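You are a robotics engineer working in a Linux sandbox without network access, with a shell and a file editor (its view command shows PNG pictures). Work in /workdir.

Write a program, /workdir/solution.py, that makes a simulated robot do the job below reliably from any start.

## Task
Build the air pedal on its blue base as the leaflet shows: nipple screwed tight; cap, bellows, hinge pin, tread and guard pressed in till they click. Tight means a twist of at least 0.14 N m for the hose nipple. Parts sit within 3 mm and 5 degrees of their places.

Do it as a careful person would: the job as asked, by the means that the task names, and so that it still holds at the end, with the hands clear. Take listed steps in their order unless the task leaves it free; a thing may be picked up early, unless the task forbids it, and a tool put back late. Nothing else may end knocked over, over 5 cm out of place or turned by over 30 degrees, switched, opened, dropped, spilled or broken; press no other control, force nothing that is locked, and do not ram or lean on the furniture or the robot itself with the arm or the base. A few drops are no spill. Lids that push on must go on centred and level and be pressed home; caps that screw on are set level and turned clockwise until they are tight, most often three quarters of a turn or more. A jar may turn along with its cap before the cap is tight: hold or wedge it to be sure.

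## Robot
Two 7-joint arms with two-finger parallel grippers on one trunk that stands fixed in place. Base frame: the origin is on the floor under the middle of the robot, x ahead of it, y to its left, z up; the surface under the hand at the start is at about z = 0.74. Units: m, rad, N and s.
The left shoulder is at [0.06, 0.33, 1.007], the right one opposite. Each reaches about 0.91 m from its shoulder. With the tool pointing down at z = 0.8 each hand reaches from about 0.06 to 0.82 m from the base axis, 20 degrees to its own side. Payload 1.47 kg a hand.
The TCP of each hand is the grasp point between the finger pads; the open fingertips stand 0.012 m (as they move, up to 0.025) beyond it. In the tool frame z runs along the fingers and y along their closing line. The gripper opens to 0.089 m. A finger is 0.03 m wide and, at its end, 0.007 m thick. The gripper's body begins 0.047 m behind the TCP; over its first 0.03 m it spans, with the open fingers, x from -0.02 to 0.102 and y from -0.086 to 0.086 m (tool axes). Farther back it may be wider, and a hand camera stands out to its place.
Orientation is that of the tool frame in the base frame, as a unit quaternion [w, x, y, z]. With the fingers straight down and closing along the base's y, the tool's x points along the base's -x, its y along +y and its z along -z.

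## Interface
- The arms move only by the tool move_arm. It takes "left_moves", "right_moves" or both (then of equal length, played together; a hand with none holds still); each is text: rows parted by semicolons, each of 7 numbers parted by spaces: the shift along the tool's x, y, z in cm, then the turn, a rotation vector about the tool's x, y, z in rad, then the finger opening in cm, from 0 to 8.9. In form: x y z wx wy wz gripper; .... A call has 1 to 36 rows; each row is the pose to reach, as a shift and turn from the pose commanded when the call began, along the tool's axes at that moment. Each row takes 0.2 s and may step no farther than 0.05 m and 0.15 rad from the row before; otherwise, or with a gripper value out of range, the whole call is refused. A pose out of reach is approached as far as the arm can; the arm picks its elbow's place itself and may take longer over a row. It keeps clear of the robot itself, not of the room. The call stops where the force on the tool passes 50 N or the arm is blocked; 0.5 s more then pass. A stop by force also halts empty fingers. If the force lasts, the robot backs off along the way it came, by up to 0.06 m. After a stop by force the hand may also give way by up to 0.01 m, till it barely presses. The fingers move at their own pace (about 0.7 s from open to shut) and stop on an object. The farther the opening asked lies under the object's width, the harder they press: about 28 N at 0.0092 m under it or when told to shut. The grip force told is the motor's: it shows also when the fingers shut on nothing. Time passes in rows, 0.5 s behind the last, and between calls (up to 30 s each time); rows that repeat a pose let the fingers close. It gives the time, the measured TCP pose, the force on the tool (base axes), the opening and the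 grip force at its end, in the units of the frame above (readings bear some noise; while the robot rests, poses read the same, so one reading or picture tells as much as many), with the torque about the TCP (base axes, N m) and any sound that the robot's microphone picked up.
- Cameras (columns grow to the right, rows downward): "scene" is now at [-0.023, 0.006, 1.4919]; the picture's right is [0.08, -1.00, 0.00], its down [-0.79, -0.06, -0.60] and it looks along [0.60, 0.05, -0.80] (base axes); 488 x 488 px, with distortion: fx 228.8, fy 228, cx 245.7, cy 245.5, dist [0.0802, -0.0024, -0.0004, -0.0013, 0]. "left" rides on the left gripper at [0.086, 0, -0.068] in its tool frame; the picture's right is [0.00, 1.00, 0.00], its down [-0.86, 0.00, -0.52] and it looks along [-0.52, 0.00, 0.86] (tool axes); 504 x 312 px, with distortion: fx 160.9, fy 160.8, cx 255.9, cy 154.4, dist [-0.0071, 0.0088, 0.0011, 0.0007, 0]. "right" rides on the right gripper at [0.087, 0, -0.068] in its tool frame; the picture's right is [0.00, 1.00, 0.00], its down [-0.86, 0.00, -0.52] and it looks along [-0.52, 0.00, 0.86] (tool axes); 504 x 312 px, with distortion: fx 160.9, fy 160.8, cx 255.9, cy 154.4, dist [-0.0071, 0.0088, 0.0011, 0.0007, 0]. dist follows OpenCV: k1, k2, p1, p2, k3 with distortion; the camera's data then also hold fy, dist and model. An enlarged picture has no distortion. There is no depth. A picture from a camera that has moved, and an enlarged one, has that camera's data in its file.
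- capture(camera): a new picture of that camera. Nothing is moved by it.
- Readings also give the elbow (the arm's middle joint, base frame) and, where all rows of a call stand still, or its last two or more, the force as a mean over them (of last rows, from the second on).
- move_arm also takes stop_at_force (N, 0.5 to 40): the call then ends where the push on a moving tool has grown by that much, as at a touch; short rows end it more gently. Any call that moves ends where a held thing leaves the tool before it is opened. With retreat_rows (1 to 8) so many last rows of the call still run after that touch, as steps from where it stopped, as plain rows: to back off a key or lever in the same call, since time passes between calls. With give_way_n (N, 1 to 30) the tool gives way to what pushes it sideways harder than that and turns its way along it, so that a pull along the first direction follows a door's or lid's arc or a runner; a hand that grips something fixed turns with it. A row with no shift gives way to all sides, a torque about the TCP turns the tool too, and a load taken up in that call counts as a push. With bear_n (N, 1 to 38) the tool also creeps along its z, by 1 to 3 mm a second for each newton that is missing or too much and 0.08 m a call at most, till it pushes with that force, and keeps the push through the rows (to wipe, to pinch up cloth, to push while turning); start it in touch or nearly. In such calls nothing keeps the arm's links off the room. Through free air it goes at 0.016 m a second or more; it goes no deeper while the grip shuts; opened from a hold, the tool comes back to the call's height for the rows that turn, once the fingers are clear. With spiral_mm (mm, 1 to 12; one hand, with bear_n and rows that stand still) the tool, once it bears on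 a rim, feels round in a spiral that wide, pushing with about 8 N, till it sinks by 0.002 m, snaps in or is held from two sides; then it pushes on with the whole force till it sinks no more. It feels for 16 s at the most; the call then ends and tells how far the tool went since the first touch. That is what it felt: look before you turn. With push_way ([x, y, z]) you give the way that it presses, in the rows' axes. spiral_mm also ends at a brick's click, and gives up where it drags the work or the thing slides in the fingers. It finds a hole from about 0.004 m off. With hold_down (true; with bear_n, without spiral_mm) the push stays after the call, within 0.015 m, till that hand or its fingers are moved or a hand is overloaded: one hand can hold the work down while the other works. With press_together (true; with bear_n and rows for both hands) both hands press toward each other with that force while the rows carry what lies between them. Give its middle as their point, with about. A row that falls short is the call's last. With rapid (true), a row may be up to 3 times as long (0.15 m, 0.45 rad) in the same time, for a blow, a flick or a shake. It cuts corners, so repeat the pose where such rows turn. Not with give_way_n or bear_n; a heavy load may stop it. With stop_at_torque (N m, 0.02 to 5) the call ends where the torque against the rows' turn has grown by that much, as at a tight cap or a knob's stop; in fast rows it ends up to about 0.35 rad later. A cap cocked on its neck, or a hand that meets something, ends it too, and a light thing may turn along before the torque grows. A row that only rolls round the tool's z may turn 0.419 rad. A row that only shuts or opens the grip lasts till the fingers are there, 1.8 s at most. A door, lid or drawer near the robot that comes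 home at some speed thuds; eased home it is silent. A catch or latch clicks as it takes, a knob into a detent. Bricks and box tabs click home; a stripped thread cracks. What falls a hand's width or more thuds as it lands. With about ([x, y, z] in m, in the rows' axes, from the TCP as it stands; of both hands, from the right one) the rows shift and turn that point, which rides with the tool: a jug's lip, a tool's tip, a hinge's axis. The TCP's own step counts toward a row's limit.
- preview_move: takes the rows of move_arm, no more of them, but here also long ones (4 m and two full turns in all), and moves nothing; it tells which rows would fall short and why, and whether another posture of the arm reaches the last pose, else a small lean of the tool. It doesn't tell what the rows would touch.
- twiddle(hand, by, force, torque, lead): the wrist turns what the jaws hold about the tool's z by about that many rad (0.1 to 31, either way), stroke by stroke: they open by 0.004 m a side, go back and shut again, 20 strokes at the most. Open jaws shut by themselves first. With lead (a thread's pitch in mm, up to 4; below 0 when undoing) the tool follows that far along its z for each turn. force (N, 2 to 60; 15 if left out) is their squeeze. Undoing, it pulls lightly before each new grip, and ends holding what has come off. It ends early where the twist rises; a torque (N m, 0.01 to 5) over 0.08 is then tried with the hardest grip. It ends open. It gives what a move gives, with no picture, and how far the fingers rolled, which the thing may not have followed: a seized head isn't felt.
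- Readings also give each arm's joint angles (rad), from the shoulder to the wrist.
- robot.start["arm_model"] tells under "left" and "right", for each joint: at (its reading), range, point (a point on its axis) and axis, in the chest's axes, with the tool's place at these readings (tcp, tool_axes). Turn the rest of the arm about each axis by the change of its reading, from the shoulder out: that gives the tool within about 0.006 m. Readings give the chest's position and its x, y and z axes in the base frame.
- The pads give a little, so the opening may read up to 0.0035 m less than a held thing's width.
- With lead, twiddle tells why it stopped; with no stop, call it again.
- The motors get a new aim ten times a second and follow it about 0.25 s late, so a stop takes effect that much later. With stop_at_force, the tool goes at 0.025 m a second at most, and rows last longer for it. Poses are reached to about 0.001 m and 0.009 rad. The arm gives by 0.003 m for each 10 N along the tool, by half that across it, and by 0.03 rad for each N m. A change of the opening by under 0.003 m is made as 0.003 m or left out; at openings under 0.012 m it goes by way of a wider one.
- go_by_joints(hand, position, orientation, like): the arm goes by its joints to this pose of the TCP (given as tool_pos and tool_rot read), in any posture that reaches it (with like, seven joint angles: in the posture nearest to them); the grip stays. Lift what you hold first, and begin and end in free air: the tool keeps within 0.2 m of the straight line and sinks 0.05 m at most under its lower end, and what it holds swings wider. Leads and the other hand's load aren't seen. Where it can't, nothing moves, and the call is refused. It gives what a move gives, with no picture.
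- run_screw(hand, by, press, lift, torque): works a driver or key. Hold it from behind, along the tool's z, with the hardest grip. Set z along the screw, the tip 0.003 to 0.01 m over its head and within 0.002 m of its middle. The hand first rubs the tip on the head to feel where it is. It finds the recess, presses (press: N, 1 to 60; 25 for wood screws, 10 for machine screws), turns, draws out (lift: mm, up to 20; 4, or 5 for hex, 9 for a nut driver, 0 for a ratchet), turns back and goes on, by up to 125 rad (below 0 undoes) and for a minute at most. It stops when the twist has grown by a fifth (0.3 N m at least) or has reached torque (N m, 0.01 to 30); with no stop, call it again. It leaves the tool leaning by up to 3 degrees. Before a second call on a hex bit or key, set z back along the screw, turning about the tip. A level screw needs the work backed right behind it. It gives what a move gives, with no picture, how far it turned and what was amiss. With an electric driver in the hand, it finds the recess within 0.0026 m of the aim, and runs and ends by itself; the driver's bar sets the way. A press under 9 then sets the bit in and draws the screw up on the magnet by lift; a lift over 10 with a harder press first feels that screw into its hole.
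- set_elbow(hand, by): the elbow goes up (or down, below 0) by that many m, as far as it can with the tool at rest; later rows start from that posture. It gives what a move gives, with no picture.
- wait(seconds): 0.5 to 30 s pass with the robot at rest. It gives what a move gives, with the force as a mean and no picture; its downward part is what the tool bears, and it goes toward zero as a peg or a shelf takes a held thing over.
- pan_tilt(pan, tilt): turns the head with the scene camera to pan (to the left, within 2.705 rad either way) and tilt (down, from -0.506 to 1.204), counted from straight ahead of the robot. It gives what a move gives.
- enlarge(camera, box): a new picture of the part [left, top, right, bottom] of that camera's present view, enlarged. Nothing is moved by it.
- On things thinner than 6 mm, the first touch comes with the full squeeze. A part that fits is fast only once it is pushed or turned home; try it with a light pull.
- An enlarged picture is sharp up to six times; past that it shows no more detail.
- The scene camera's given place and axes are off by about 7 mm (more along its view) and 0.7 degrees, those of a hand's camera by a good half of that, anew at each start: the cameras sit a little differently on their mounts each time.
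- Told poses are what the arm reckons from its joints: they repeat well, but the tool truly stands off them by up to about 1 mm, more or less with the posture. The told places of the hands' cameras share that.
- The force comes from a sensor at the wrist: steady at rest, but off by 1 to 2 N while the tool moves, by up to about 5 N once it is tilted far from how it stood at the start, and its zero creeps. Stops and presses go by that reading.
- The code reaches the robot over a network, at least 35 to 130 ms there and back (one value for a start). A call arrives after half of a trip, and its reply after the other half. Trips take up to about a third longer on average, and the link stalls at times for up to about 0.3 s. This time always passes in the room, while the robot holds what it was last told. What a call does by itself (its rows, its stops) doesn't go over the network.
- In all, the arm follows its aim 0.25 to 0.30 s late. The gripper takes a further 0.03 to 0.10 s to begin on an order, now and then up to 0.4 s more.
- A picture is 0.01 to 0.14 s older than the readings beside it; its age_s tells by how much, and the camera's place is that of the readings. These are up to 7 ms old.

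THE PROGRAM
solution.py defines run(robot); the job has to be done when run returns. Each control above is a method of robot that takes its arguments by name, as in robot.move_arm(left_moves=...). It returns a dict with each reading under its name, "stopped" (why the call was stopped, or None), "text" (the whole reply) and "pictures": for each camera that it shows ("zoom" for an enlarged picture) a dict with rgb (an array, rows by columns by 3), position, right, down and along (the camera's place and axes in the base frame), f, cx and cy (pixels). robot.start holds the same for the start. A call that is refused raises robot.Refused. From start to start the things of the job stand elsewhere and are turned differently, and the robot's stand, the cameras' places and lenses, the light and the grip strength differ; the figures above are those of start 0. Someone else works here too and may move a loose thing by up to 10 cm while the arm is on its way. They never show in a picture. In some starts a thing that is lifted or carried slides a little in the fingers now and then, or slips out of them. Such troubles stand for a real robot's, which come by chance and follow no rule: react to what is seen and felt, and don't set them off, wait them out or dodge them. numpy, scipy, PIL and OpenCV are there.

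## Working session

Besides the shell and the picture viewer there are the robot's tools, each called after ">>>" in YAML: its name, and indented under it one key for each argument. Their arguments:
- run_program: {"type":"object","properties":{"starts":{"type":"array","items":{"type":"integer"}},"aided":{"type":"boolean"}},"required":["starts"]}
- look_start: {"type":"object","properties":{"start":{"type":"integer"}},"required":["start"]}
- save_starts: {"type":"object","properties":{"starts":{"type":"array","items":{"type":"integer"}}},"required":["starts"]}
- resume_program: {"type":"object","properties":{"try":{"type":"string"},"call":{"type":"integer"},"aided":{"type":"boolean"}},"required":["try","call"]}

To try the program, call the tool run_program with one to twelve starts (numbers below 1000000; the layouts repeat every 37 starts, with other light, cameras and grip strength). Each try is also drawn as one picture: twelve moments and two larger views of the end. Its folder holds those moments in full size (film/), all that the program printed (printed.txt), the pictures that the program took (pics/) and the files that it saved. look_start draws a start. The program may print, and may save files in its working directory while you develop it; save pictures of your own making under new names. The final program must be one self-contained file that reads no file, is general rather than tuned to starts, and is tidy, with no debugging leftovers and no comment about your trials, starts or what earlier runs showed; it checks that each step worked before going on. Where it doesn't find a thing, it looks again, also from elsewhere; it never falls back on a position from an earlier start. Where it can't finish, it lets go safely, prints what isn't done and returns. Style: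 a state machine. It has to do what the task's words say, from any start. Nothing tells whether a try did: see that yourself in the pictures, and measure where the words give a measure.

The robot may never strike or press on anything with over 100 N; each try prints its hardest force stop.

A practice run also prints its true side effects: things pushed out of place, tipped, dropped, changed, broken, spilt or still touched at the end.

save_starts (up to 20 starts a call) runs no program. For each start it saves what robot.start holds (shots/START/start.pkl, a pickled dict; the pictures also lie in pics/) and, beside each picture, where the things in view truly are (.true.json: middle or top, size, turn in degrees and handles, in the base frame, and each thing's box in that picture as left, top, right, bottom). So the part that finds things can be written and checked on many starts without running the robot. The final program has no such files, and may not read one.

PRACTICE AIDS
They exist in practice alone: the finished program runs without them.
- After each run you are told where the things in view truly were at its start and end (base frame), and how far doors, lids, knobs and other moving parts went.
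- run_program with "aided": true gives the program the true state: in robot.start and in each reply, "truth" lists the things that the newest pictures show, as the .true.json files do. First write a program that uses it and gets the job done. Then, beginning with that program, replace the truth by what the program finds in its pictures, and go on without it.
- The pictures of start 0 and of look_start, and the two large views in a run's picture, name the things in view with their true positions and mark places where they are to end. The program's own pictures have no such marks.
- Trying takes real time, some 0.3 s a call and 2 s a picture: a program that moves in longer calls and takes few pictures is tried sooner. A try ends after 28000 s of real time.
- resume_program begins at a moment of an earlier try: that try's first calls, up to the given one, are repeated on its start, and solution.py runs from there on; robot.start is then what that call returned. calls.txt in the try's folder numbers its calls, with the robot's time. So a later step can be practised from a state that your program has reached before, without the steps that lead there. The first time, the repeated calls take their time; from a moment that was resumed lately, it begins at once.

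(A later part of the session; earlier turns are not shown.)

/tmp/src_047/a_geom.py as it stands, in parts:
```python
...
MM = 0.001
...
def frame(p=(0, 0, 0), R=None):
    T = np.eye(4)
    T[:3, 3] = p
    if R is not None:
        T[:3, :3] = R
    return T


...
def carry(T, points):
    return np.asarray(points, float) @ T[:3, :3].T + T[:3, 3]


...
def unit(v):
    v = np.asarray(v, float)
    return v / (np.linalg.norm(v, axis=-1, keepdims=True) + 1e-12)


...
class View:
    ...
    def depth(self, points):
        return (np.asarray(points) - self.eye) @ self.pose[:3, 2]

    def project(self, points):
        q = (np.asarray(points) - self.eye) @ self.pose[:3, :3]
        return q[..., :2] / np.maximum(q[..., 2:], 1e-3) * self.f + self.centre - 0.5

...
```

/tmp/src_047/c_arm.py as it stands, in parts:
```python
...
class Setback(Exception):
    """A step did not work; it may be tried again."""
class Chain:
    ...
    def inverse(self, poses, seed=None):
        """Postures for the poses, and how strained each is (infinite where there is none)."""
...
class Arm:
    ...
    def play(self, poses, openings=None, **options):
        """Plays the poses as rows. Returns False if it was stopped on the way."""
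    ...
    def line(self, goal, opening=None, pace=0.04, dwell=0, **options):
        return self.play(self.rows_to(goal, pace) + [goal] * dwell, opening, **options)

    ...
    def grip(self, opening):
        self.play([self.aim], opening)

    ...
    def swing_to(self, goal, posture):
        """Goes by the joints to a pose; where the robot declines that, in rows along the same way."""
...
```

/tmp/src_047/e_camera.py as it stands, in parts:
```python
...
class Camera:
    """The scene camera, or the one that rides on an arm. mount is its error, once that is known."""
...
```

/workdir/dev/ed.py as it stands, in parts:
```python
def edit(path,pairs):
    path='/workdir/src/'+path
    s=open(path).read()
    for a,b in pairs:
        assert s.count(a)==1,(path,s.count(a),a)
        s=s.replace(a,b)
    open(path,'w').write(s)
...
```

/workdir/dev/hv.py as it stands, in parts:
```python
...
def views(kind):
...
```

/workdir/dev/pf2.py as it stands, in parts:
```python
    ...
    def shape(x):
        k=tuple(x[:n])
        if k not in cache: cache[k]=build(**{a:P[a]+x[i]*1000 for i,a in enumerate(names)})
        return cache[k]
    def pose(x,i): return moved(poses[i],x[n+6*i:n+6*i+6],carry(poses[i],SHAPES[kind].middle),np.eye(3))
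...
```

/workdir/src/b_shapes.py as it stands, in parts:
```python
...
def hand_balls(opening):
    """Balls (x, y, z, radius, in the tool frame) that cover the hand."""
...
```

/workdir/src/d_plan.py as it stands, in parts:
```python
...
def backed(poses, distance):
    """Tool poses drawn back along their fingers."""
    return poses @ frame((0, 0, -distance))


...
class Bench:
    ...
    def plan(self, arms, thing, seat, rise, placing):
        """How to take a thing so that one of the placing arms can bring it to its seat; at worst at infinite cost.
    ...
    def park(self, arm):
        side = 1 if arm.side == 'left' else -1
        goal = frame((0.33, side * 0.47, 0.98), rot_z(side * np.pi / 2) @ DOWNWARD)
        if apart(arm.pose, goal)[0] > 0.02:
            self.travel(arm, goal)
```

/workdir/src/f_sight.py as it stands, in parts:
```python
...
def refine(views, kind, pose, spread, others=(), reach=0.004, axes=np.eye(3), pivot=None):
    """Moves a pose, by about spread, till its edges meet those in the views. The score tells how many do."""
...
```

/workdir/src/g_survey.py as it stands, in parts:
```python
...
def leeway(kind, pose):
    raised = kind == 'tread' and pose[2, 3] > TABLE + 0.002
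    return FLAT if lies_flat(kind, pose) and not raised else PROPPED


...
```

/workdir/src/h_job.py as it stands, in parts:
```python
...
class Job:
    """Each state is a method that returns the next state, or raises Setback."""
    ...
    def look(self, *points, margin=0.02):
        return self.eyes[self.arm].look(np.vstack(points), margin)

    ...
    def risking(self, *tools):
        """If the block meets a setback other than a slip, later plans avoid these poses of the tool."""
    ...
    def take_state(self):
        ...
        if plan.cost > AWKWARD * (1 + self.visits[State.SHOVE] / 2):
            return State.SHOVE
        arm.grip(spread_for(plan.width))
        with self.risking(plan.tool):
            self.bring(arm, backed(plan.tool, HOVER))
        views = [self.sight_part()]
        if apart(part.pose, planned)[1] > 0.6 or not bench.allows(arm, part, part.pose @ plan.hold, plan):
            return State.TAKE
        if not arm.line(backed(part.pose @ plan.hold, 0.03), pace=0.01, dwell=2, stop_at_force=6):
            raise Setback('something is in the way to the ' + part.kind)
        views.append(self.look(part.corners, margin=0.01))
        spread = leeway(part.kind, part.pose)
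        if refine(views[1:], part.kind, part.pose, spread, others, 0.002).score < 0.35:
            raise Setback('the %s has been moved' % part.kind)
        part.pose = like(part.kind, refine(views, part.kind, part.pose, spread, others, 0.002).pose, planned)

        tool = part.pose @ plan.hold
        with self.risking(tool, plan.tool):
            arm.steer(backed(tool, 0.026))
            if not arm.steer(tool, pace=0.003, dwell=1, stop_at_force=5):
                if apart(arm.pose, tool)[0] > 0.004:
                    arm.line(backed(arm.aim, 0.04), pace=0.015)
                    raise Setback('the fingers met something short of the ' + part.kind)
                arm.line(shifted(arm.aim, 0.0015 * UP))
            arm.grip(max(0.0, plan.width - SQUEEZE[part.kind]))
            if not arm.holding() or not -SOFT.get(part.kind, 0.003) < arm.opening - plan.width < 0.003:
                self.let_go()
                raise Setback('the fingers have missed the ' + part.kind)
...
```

```bash
cd /workdir; python3 - <<'EOF'
import sys; sys.path.insert(0,'dev')
from ed import *
edit('h_job.py',[('''        if not arm.line(backed(part.pose @ plan.hold, 0.03), pace=0.01, dwell=2, stop_at_force=6):
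            raise Setback('something is in the way to the ' + part.kind)
        views.append(self.look(part.corners, margin=0.01))
        spread = leeway(part.kind, part.pose)
        if refine(views[1:], part.kind, part.pose, spread, others, 0.002).score < 0.35:
            raise Setback('the %s has been moved' % part.kind)
''','''        spread = leeway(part.kind, part.pose)
        with self.risking(plan.tool):
            if not arm.line(backed(part.pose @ plan.hold, 0.03), pace=0.01, dwell=2, stop_at_force=6):
                raise Setback('something is in the way to the ' + part.kind)
            views.append(self.look(part.corners, margin=0.01))
            if refine(views[1:], part.kind, part.pose, spread, others, 0.002).score < 0.35:
                self.misses += 1
                raise Setback('the %s has been moved' % part.kind)
''')])
EOF
grep -n 'shunned' src/d_plan.py; grep -v 'true base' runs/051_start100028/log.txt | awk '/TAKE step 1/{f=1} f{print; n++} n>24{exit}'; python3 dev/ov.py 51_100028 2 1.5 37 38
```

```text
171:    """What stands where, and how much room that leaves for a hand. shunned: tool poses that did not work."""
178:        self.shunned = []
242:        """The added cost of tool poses that are like shunned ones."""
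244:                          & (np.einsum('nij,ij->n', poses[:, :3, :3], pose[:3, :3]) > 2.92)) for pose in self.shunned)
TAKE step 1 cap  [calls 90 views 37 real 427s] l tilt 0 yaw 90 camv
   plan cap left cost 1.04 w 15 tilt 52 yaw 92 cam^ 
      t: 207.0 l r1 p[330.0 469.9 980.4] F[0.2 0.2 0.0] M[-0.01 0.03 0.00] o32.6/0  
      t: 209.5 l J p[683.8 0.0 808.9] F[0.7 0.1 1.8] M[0.26 0.09 -0.08] o32.6/0  
      t: 210.5 l r2 p[684.3 -0.4 808.5] F[0.6 0.1 1.7] M[0.22 0.08 -0.07] o32.6/0  
    ~ true cap [686.0 -66.0 747.0] yaw -85.0 tilt 90 mine [686.4 -66.5 747.3]
   seek v37 left cap 1.29 at [686.0 -65.6 747.3] moved [-0.4 0.8 0.0][0.0 0.0 3.1]
      t: 213.8 l r6 p[682.0 -27.0 786.9] F[0.8 0.1 1.8] M[0.23 0.10 -0.09] o32.6/0  
    ~ true cap [686.0 -66.0 747.0] yaw -85.0 tilt 90 mine [686.0 -65.6 747.3]
   refine v38 take_state cap 0.87 [-0.1 0.2 0.2][0.1 0.0 0.5]
   refine v38 take_state cap 0.87 [-0.1 0.2 0.2][0.1 0.0 0.3]
      t: 214.8 l r1 p[683.0 -29.2 785.0] F[0.9 -0.3 1.8] M[0.27 0.11 -0.10] o32.6/0  
      t: 216.8 l r10 p[684.1 -40.9 775.6] F[-0.1 0.7 2.4] M[0.30 0.11 -0.02] o32.6/0 STOP stopped in row 7 (left hand): the force on the tool changed by as much as was asked; the commanded pose now lies on the row's line, as far along as the tool got
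      t: 218.0 l r3 p[680.5 -10.4 800.5] F[0.7 0.0 1.4] M[0.19 0.09 -0.08] o32.6/0  
!! SETBACK the fingers met something short of the cap
RECOVER step 1 cap  [calls 97 views 39 real 450s] l tilt 51 yaw 95 cam^
      t: 218.8 l r1 p[680.7 -10.1 801.0] F[1.0 -0.1 1.7] M[0.24 0.13 -0.11] o32.6/0  
      t: 219.6 r r1 p[329.8 -470.1 979.9] F[0.3 -0.3 0.0] M[0.05 0.04 -0.01] o41.4/0  
SURVEY step 1 cap  [calls 99 views 39 real 453s] l tilt 52 yaw 95 cam^
      t: 222.1 l J p[329.6 470.5 979.4] F[0.3 0.1 0.4] M[-0.01 0.05 0.00] o32.6/0  
   base v39 scene [0.75] at [593.4 48.9 740.0] -0.4 moved [0.1 -0.0 -0.0][0.0 -0.0 -0.0]
   seek v41 scene cap 1.16 at [686.3 -66.3 747.4] moved [0.4 -0.9 -0.2][-0.0 0.0 -0.3]
TAKE step 1 cap  [calls 100 views 42 real 464s] l tilt 0 yaw 90 camv
   plan cap right cost 1.69 w 15 tilt 0 yaw 95 camv stopover [514.7 -218.1 747.4]
      t: 226.5 r r1 p[329.8 -470.1 979.9] F[0.4 -0.1 -0.3] M[0.01 0.05 -0.01] o32.6/0  
```

View /tmp/m.png

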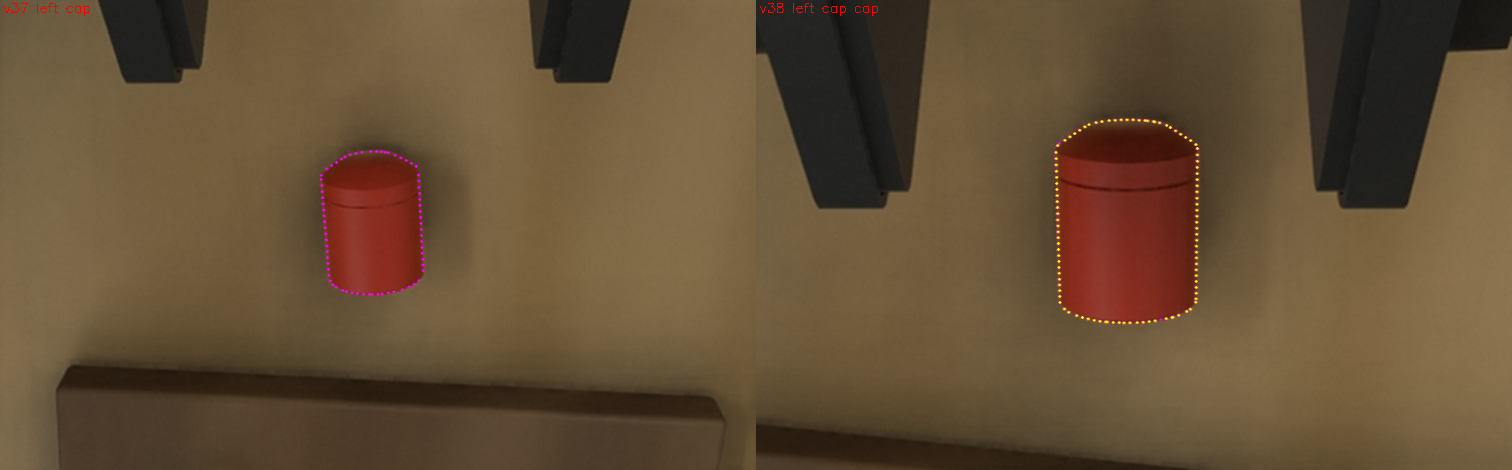

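```bash
cd /workdir; ls dev; grep -c 'met something' runs/04[0-4]_*/printed.txt runs/045_*/printed.txt runs/051_*/printed.txt | grep -v ':0'; grep -h -B4 'SETBACK the fingers met\|SETBACK something is in the way' runs/04[0-4]_*/log.txt runs/051_*/log.txt | grep 'STOP\|SETBACK' | cut -c1-130
```

```text
c1.py
clean_v1.py
e1.py
e2.py
e3.py
e4.py
e5.py
e6.py
ed.py
hv.py
ld.py
lg.sh
lib0.py
look.py
mk.sh
mkres.py
mont.py
mounts.pkl
names.py
open.py
ov.py
pf2.py
pfit.py
planall.py
pm.py
rt.py
show.sh
st.py
stress.py
sv.py
tail.py
truthpose.py
verify.py
vt.py
x0.py
x1.py
x2.py
x3.py
x4.py
x5.py
x6.py
x7.py
x8.py
x9.py
z_debug.py
z_resume.tmpl
runs/051_start100028/printed.txt:1
      t: 157.5 l r7 p[661.2 38.2 814.2] F[0.0 -0.1 -0.3] M[0.04 -0.09 -0.02] o12.4/0 STOP stopped in row 4 (left hand): the held t
!! SETBACK something is in the way of the nipple
      t: 216.8 l r10 p[684.1 -40.9 775.6] F[-0.1 0.7 2.4] M[0.30 0.11 -0.02] o32.6/0 STOP stopped in row 7 (left hand): the force 
!! SETBACK the fingers met something short of the cap
```

```bash
cd /workdir; cat dev/hv.py | head -30; cat dev/mk.sh; cat src/c_arm.py src/e_camera.py
```

```text
exec(open('/workdir/dev/ld.py').read())
D=dataset(); M=pickle.load(open('dev/mounts.pkl','rb'))
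def views(kind):
    for s,d in D.items():
        th=true_things(d['items'])
        for l in d['log']:
            if l['tag']==kind:
                v=mkview(l,M[s][l['cam']]); v.name=str(s)
                c=[t for t in true_things(l['truth'])+th if t.kind==kind]
                t=min(c,key=lambda t:np.linalg.norm(v.project(t.middle)-[252,156]))
                yield s,v,t,th
if __name__=='__main__':
  ims=[]
  for kind in sys.argv[1:]:
    for s,v,t,th in views(kind):
        f=refine([v],kind,t.pose,(0.003,0.003,0.002,0.02,0.02,0.1) if kind!="tread" else (0.003,0.003,0.005,0.2,0.2,0.1),reach=0.006)
        print(kind,s,'%.2f'%f.score,((carry(f.pose,t.shape.middle)-t.middle)*1000).round(1),np.degrees(rotvec(f.pose[:3,:3]@t.pose[:3,:3].T)).round(1))
        im=overlay(v,[(t.shape,f.pose)],2,covers=covers_in(v,()),spacing=4); c=v.project(t.middle); c=(np.array([504,312])-c)*2
        h=int(min(300,t.shape.radius*v.f/v.depth(t.middle)*2.2)); x0=int(np.clip(c[0]-h,0,1008-2*h)); y0=int(np.clip(c[1]-h,0,624-2*h))
        ims.append(cv2.resize(im[y0:y0+2*h,x0:x0+2*h],(480,480),interpolation=cv2.INTER_AREA))
  tile(ims[::2],4)
#!/bin/bash
cat /workdir/src/[a-y]_*.py "$@" > /workdir/solution.py


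# ----------------------------------------------------------------------------
# The arms
# ----------------------------------------------------------------------------

class Setback(Exception):
    """A step did not work; it may be tried again."""


class Chain:
    """The kinematics of one arm, for many postures at once."""

    EASY = np.array([0.0, 0.3, 0.0, 1.7, 0.0, 1.2, 0.0])

    def __init__(self, model, chest):
        self.rest = np.array(model['at'])
        self.low, self.high = np.array(model['range']).T
        self.points = carry(chest, model['point'])
        self.axes = unit(np.array(model['axis']) @ chest[:3, :3].T)
        u, _, vt = np.linalg.svd(np.array(model['tool_axes']).T)
        self.tool = chest @ frame(model['tcp'], u @ vt)

    def forward(self, q):
        """Tool poses, and a point on each joint's axis and that axis."""
        T = np.tile(np.eye(4), (len(q), 1, 1))
        points, axes = [], []
        for point, axis, turn in zip(self.points, self.axes, (q - self.rest).T):
            points.append(T[:, :3, :3] @ point + T[:, :3, 3])
            axes.append(T[:, :3, :3] @ axis)
            step = np.tile(np.eye(4), (len(q), 1, 1))
            step[:, :3, :3] = rot(turn[:, None] * axis)
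            step[:, :3, 3] = point - step[:, :3, :3] @ point
            T = T @ step
        return T @ self.tool, np.stack(points, 1), np.stack(axes, 1)

    def inverse(self, poses, seed=None):
        """Postures for the poses, and how strained each is (infinite where there is none)."""
        if seed is None:
            out = poses[:, :3, 3] - 0.2 * poses[:, :3, 2] - self.points[0]
            easy = np.tile(self.EASY, (len(poses), 1))
            easy[:, 0] = -np.arctan2(out[:, 1], out[:, 0])
            q = easy.copy()
            T = self.forward(q)[0]
            q[:, 6] = -rotvec(T[:, :3, :3].transpose(0, 2, 1) @ poses[:, :3, :3])[:, 2]
        else:
            easy = np.broadcast_to(seed, (len(poses), 7))
            q = easy.copy()
        for k in range(26):
            T, points, axes = self.forward(q)
            miss = np.hstack([poses[:, :3, 3] - T[:, :3, 3],
                              0.3 * rotvec(poses[:, :3, :3] @ T[:, :3, :3].transpose(0, 2, 1))])
            J = np.concatenate([np.cross(axes, T[:, None, :3, 3] - points), 0.3 * axes], 2)
            pull = (easy - q) * [0.2, 0, 0.4, 0, 0.1, 0, 0] * (k < 16)
            want = miss - np.einsum('nji,nj->ni', J, pull)
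            damping = (3e-3 if k < 8 else 1e-4) * np.eye(6)
            step = pull + (J @ np.linalg.solve(J.transpose(0, 2, 1) @ J + damping, want[..., None]))[..., 0]
            q += step / np.maximum(1, np.abs(step).max(1, keepdims=True) / 0.5)
        if seed is None:
            q = wrap(q)
        room = np.minimum(q - self.low, self.high - q).min(1)
        strain = (0.1 * np.sum((q[:, [2, 4]] / 1.5) ** 2, 1) + np.maximum(0, 0.6 - room)
                  + 2 * np.maximum(0, 1.0 - q[:, 3]) + np.maximum(0, q[:, 3] - 2.6))
        usable = (np.linalg.norm(miss, axis=1) < 3e-4) & (room > 0.1) & (q[:, 3] > 0.62)
        return q, np.where(usable, strain, np.inf)

    def link_balls(self, q):
        """Balls that cover the forearm."""
        points = self.forward(q)[1]
        share = np.linspace(0, 1, 5)[None, :, None]
        centres = points[:, None, 5] * (1 - share) + points[:, None, 3] * share
        return np.concatenate([centres, np.full(centres.shape[:2] + (1,), 0.07)], 2)


def between(a, b, share):
    w = rotvec(a[:3, :3].T @ b[:3, :3])
    return frame(a[:3, 3] + share * (b[:3, 3] - a[:3, 3]), a[:3, :3] @ rot(share * w))


def apart(a, b):
    """The distance and the angle between two poses."""
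    return np.linalg.norm(a[:3, 3] - b[:3, 3]), np.linalg.norm(rotvec(a[:3, :3].T @ b[:3, :3]))


class Arm:
    """One arm. aim is the pose that it was last told, pose the one that it reads.

    load is the thing in its fingers and hold the tool's pose in that thing's frame."""

    def __init__(self, robot, side):
        self.robot, self.side = robot, side
        start = robot.start
        chest = frame(start['chest position'], np.array(start['chest axes']).T)
        self.chain = Chain(start['arm_model'][side], chest)
        self.note(start)
        self.aim, self.asked = self.pose, WIDEST
        self.load = self.hold = self.first_hold = self.span = None
        self.clicks = 0

    def note(self, reply):
        w, x, y, z = reply[self.side + '_tool_rot']
        self.pose = frame(reply[self.side + '_tool_pos'], Rotation.from_quat([x, y, z, w]).as_matrix())
        self.joints = np.array(reply[self.side + '_joint angles'])
        self.opening, self.squeeze = reply[self.side + '_opening'], reply[self.side + '_grasp_force']
        self.force = np.array(reply[self.side + '_contact_force'])
        self.torque = np.array(reply[self.side + '_ft_torque'])
        self.stopped, self.text = reply['stopped'], reply['text']

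    def order(self, control, **arguments):
        try:
            self.note(control(**arguments))
        except self.robot.Refused as refusal:
            raise Setback('the %s arm refused: %s' % (self.side, refusal))
        self.clicks += 'snap' in self.text or 'click' in self.text
        if self.load:
            self.load.pose = self.pose @ inv(self.hold)

    def play(self, poses, openings=None, **options):
        """Plays the poses as rows. Returns False if it was stopped on the way."""
        openings = np.broadcast_to(self.asked if openings is None else openings, len(poses))
        for first in range(0, len(poses), 36):
            rows = []
            for pose, opening in zip(poses[first:first + 36], openings[first:]):
                step = inv(self.aim) @ pose
                rows.append(' '.join('%.4f' % v for v in (*step[:3, 3] * 100, *rotvec(step[:3, :3]), opening * 100)))
            self.order(self.robot.move_arm, **{self.side + '_moves': ';'.join(rows)}, **options)
            self.asked = opening
            distance, turn = apart(pose, self.pose)
            adrift = distance > 0.012 + 0.001 * np.linalg.norm(self.force) or turn > 0.15
            self.aim = self.pose if self.stopped or adrift else pose
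            if self.stopped:
                return False
        return True

    def rows_to(self, goal, pace=0.04, start=None):
        start = self.aim if start is None else start
        distance, turn = apart(start, goal)
        n = max(1, int(np.ceil(max(distance / pace, turn / 0.14))))
        return [between(start, goal, k / n) for k in range(1, n + 1)]

    def line(self, goal, opening=None, pace=0.04, dwell=0, **options):
        return self.play(self.rows_to(goal, pace) + [goal] * dwell, opening, **options)

    def steer(self, goal, **options):
        """A line that allows for how far the arm stands off its aim."""
        return self.line(goal @ inv(self.pose) @ self.aim, **options)

    def grip(self, opening):
        self.play([self.aim], opening)

    def holding(self):
        return self.squeeze > 1.2 and self.opening > 0.0015

    def take_up(self, thing, hold, span):
        self.load, self.hold, self.first_hold, self.span = thing, hold, hold, span

    def push(self, way, depth, limit, step=0.002, backstop=None):
        """Feels forward, giving way to the sides, till a click, the depth or the force limit. Returns the force.

        The backstop is another arm that leans back against the push so as to stay where it is."""
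        zero, start, clicks = self.force, self.pose[:3, 3], self.clicks
        post = backstop.pose[:3, 3] if backstop else None
        force, aside = 0.0, np.zeros(3)
        for _ in range(70):
            left = depth - (self.pose[:3, 3] - start) @ way
            if left < 0.0003 or force >= limit or self.clicks > clicks:
                break
            if not self.play([shifted(self.aim, way * min(step, left + 0.001) + 0.00015 * aside)]):
                break
            force = (zero - self.force) @ way
            aside = self.force - zero + force * way
            if backstop and force > 5:
                heard = backstop.clicks
                backstop.play([shifted(backstop.aim, np.clip(post - backstop.pose[:3, 3], -0.003, 0.003) * 0.7)])
                self.clicks += backstop.clicks - heard
        return force

    def ease(self):
        """Takes the force off the tool without moving it away."""
        self.line(frame(self.pose[:3, 3], self.aim[:3, :3]), pace=0.01)

    def homeward(self, point):
        """The level direction from a point to the shoulder."""
        return unit((self.chain.points[0] - point) * [1, 1, 0])

    def twist(self, centre):
        """The torque that the tool feels about an upright line through a point."""
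        return self.torque[2] + np.cross(self.pose[:3, 3] - centre, self.force)[2]

    def swing_to(self, goal, posture):
        """Goes by the joints to a pose; where the robot declines that, in rows along the same way."""
        x, y, z, w = Rotation.from_matrix(goal[:3, :3]).as_quat()
        try:
            self.order(self.robot.go_by_joints, hand=self.side, position=goal[:3, 3].tolist(),
                       orientation=[w, x, y, z], like=posture.tolist())
        except Setback:
            rows = [self.aim]
            for pose in [*self.chain.forward(np.linspace(self.joints, posture, 9))[0][1:-1], goal]:
                rows += self.rows_to(pose, start=rows[-1])
            return self.play(rows[1:] + [goal]) and apart(self.pose, goal)[0] < 0.005
        self.aim = self.pose if self.stopped else goal
        return not self.stopped


# ----------------------------------------------------------------------------
# The cameras
# ----------------------------------------------------------------------------

class Camera:
    """The scene camera, or the one that rides on an arm. mount is its error, once that is known."""

    def __init__(self, robot, name, data, arm=None):
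        self.robot, self.name, self.arm = robot, name, arm
        self.mount = np.zeros(6)
        self.whole = View(data)
        self.seat = inv(arm.pose) @ self.whole.told if arm else None

    def look(self, points, margin=0.012):
        """An enlarged picture that shows the points and a margin (m) round them."""
        whole = self.whole
        if self.arm:
            whole.told = self.arm.pose @ self.seat
        whole.remount(self.mount)
        size = np.array([whole.width, whole.height])
        pixels = whole.project(points)
        pad = margin * whole.f / max(np.median(whole.depth(points)), 0.05)
        low, high = np.clip(pixels.min(0) - pad, 0, size), np.clip(pixels.max(0) + pad, 0, size)
        half = size / 2 * np.clip(((high - low) / size).max(), 1 / 6, 1)
        centre = np.clip((low + high) / 2, half, size - half)
        box = np.round(np.r_[centre - half, centre + half]).astype(int).tolist()
        view = View(self.robot.enlarge(camera=self.name, box=box)['pictures']['zoom'], self.mount)
        view.hand = (view.told @ inv(self.seat), self.arm.opening) if self.arm else None
        return view
```

```bash
cd /workdir; cat > dev/x10.py <<'EOF'


def run(robot):
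    job = Job(robot)
    job.bench.park(job.right) if False else None
    r = job.right
    q, s = r.chain.inverse(frame((0.33, -0.47, 1.0), r.pose[:3, :3])[None])
    r.swing_to(frame((0.33, -0.47, 1.0), r.pose[:3, :3]), q[0])
    arm = job.left
    arm.grip(0.0326)
    import pickle
    out = []
    robot.pan_tilt(pan=0.0, tilt=0.75)
    for k, (p, tx) in enumerate((((0.42, -0.09, 1.08), (0.69, 0, 0.72)), ((0.42, -0.09, 1.08), (0.72, 0, -0.69)))):
        z = np.array([0, -1., 0]); x = unit(np.array(tx)); y = np.cross(z, x)
        T = frame(p, np.c_[x, y, z])
        q, s = arm.chain.inverse(T[None])
        print(s)
        arm.swing_to(T, q[0])
        arm.play([arm.aim] * 3)
        cam = Camera(robot, 'scene', robot.capture(camera='scene')['pictures']['scene'])
        balls = hand_balls(0.0326)
        c = carry(arm.pose, balls[:, :3])
        v = cam.look(c, 0.05)
        im = cv2.resize(v.rgb[..., ::-1], None, fx=2, fy=2, interpolation=cv2.INTER_CUBIC)
        im = np.clip(im.astype(float) * 1.6, 0, 255).astype(np.uint8)
        mask = np.zeros(im.shape[:2], np.uint8)
        for px, d, rad_ in zip(v.project(c), v.depth(c), balls[:, 3]):
            cv2.circle(mask, tuple(int(a) for a in px * 2), int(rad_ * v.f / d * 2), 1, -1)
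        im[cv2.dilate(mask, np.ones((3, 3))) > mask] = (255, 0, 255)
        px = v.project(carry(arm.pose, np.array([-45, 0, -79]) * MM)) * 2
        cv2.circle(im, (int(px[0]), int(px[1])), 4, (0, 0, 255), -1)
        out.append(im)
    cv2.imwrite('hand_side.png', np.hstack(out))
EOF
bash dev/mk.sh dev/x10.py
```

```text
(no output)
```

>>> run_program:
  starts: [0]
  aided: true

```text
start 0: the program ran to its end; ended at 18 s after 11 calls; force stops 0; side effects: none; picture: runs/052_start0/film.png
truly, at the start (base frame, m): return spring middle [0.729, 0.003, 0.755], turned -79.0 degrees; return spring middle [0.673, -0.165, 0.755], turned -70.0 degrees; pedal treadle middle [0.663, 0.154, 0.753], turned 91.0 degrees; hose nipple middle [0.471, -0.1, 0.752], turned -156.0 degrees; dust cap middle [0.429, -0.05, 0.747], turned -69.0 degrees; air bellows middle [0.416, 0.058, 0.755], turned -24.0 degrees; hinge pin middle [0.51, -0.241, 0.757], turned -40.0 degrees; ribbed tread middle [0.389, 0.177, 0.746], turned 147.0 degrees; toe guard middle [0.661, 0.289, 0.765], turned -36.0 degrees; tread rest middle [0.54, 0.235, 0.748], turned -90.0 degrees; pedal base middle [0.594, 0.0, 0.763], turned -90.0 degrees; pedal parts board middle [0.54, -0.23, 0.75], turned -51.0 degrees; shaft cap middle [0.532, 0.464, 0.756], turned -90.0 degrees
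truly, at the end (base frame, m): return spring middle [0.729, 0.003, 0.755], turned -79.0 degrees; return spring middle [0.673, -0.165, 0.755], turned -70.0 degrees; pedal treadle middle [0.663, 0.154, 0.753], turned 91.0 degrees; hose nipple middle [0.471, -0.1, 0.752], turned -156.0 degrees; dust cap middle [0.429, -0.05, 0.747], turned -69.0 degrees; air bellows middle [0.416, 0.058, 0.755], turned -24.0 degrees; hinge pin middle [0.51, -0.241, 0.757], turned -40.0 degrees; ribbed tread middle [0.389, 0.177, 0.746], turned 147.0 degrees; toe guard middle [0.661, 0.289, 0.765], turned -36.0 degrees; green spade terminal middle [0.509, -0.586, 0.743], turned -180.0 degrees; green motor wire middle [0.576, -0.509, 0.748]; black spade terminal middle [0.549, -0.586, 0.743], turned -180.0 degrees; black motor wire middle [0.598, -0.525, 0.75]; pedal base middle [0.594, 0.0, 0.763], turned -90.0 degrees; white spade terminal middle [0.589, -0.586, 0.743], turned -180.0 degrees; pedal parts board middle [0.54, -0.23, 0.75], turned -51.0 degrees
[0.16508396]
[0.16511832]
```

View /workdir/runs/052_start0/hand_side.png

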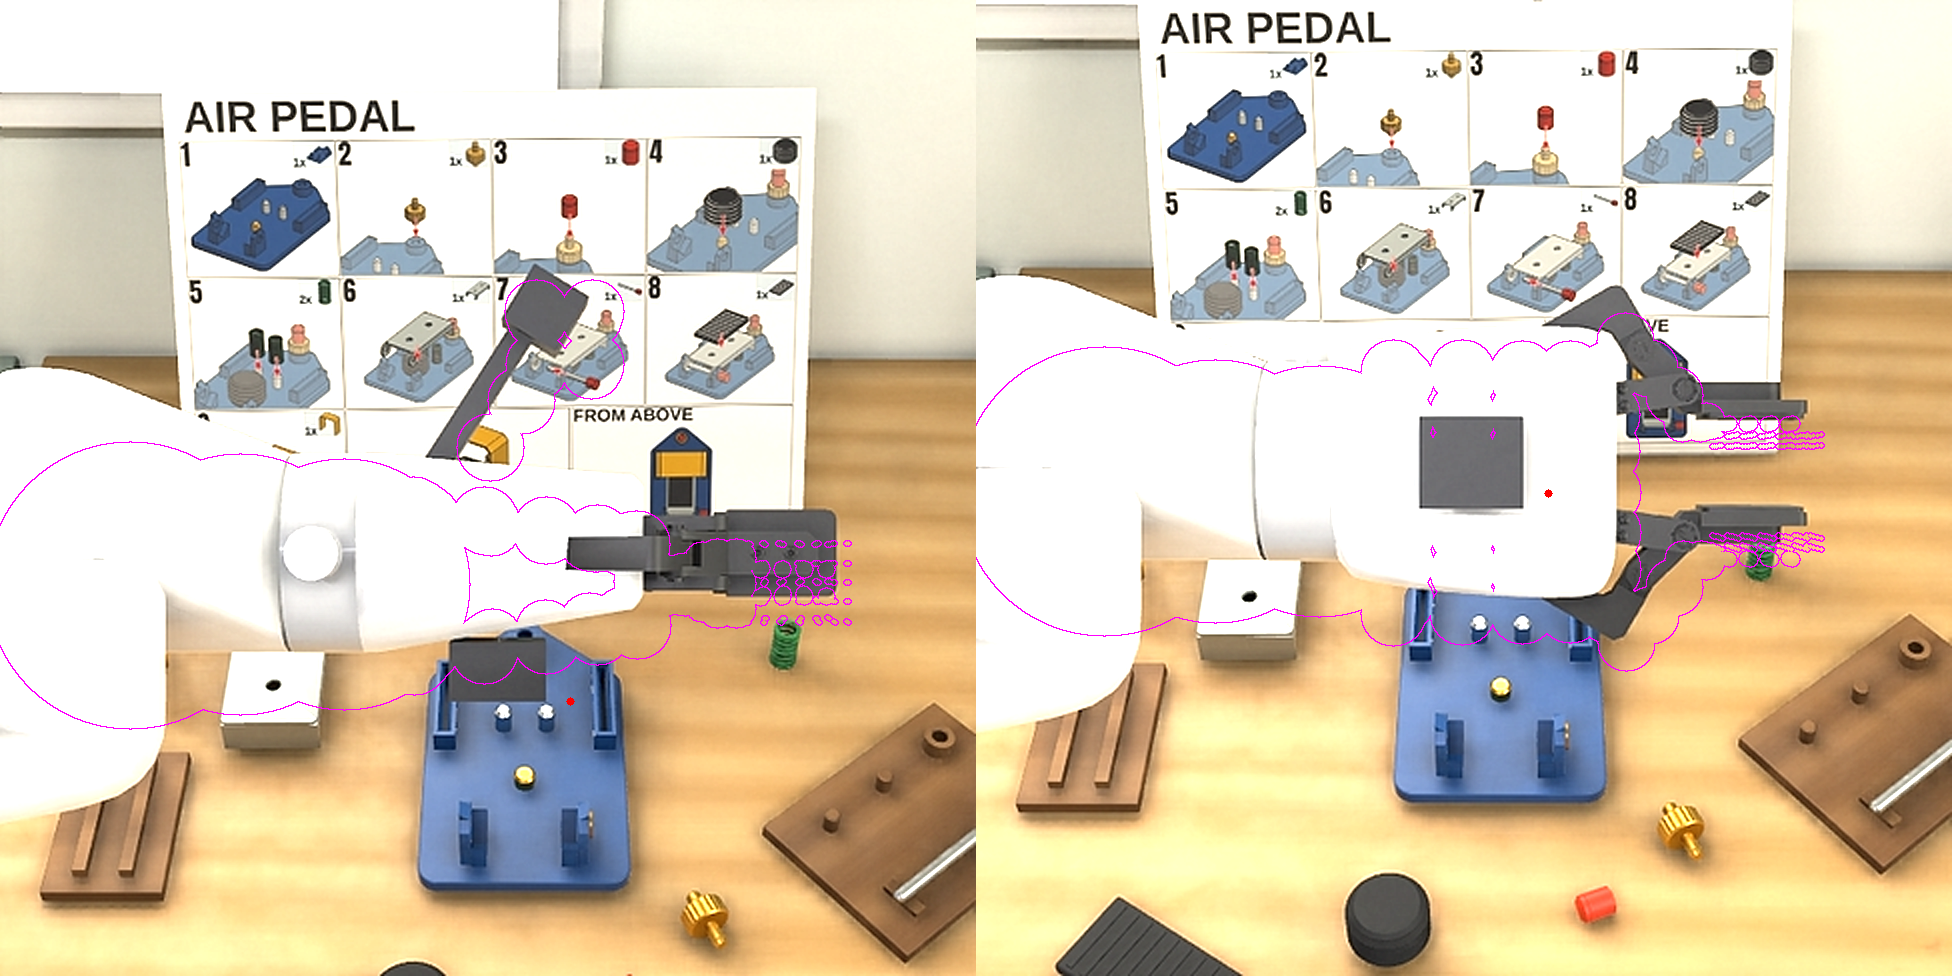

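```bash
cd /workdir; cat dev/planall.py; nproc; (time python3 dev/planall.py > /tmp/plan_before.txt) 2>&1 | grep real; tail -5 /tmp/plan_before.txt
```

```text
exec(open('/workdir/dev/ld.py').read())
BASES={11:(0.644,0.05),18:(0.694,0.05),25:(0.644,0.0),30:(0.644,-0.05)}
def world(s):
    it=truth(s); th=true_things(it)
    if not any(t.kind=='base' for t in th): th.append(Thing('base',frame((*BASES[s],TABLE))))
    b=Bench(); b.things=th; base=b.base=[t for t in th if t.kind=='base'][0]; b.fence(base)
    L=[t for t in it if t['name']=='leaflet']
    if L: R=rot_z(rad(L[0]['yaw']+90)); th.append(Thing('leaflet',frame(np.array([*L[0]['centre'][:2],TABLE])-R@[0.095,0,0],R)))
    else:
        far=[carry(t.pose,t.shape.corners) for t in th]; far=np.vstack(far); far=far[np.abs(far[:,1]-base.pose[1,3])<0.22]
        th.append(Thing('leaflet',frame((max(base.pose[0,3]+0.175,far[:,0].max()+0.008),base.pose[1,3],TABLE))))
    return b,base
def desc(T):
    return 'tilt %3d yaw %4d cam%s'%(np.degrees(angle(T[:3,2],-UP)),np.degrees(heading(-T[:3,0])),'^' if T[2,0]>0.01 else 'v')
def dry(b,arms,first=0):
    out=[]; base=b.base
    for st in STEPS[first:]:
        kind=st.kind; c=[t for t in b.all(kind) if not t.fitted]
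        if not c: out.append(kind+'?'); continue
        t=c[0]; seat=base.pose@st.seat; rel=shifted(seat,-st.way*(st.hang)*MM); rise=-st.way*(st.clear+(5 if kind=='pin' else 35))*MM; pl=arms if kind!='pin' else arms[1:]
        o=kind[:3]+kind[6:7]
        for _ in range(4):
            p=b.plan(arms,t,rel,rise,pl); o+=' %s%.1f'%(p.arm.side[0],p.cost)
            if p.cost>4:
                t0=time.time(); s=b.shove(arms,t)
                if s: o+=' SHOVE(%s %s %s %.0fs)'%(s.arm.side[0],np.round(s.slide[:2]*1000),desc(s.pose),time.time()-t0); t.pose=shifted(t.pose,s.slide); continue
                o+=' NOSHOVE'; break
            if p.stopover is None: break
            t.pose=p.stopover
        t.pose=seat; t.fitted=True
        try:
            if st.fasten=='screw': a,ps,sw=b.stroke(arms,t,seat); o+=' s%s%d/%d'%(a.side[0],np.degrees(sw),np.degrees(angle(ps[:3,2],-UP)))
            if st.fasten=='press':
                a,T=b.tips_at(pl,t,carry(shifted(seat,-st.way*0.0053),[0,0,t.shape.corners[:,2].max()]),st.way,0.0 if kind in('cap','pin') else 0.013); o+=' p%d'%np.degrees(angle(T[:3,2],-UP)+0.01) if T[2,2]>-0.99 else ''
            if kind=='pin': a,T=b.tips_at(arms[:1],base,carry(base.pose,np.array([-74,37,28])*MM),-Y,0.013); o+=' b'+desc(T)[5:8]
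        except Setback as e: o+=' NOFAST'
        out.append(o)
    return '|'.join(out)
if __name__=='__main__':
  for s in map(int,sys.argv[1:]):
    r=Fake(s); arms=[Arm(r,'left'),Arm(r,'right')]; b,base=world(s); t0=time.time(); o=dry(b,arms)
    print(s,'%.0fs'%(time.time()-t0),o,flush=True)
2
real	0m0.705s
```

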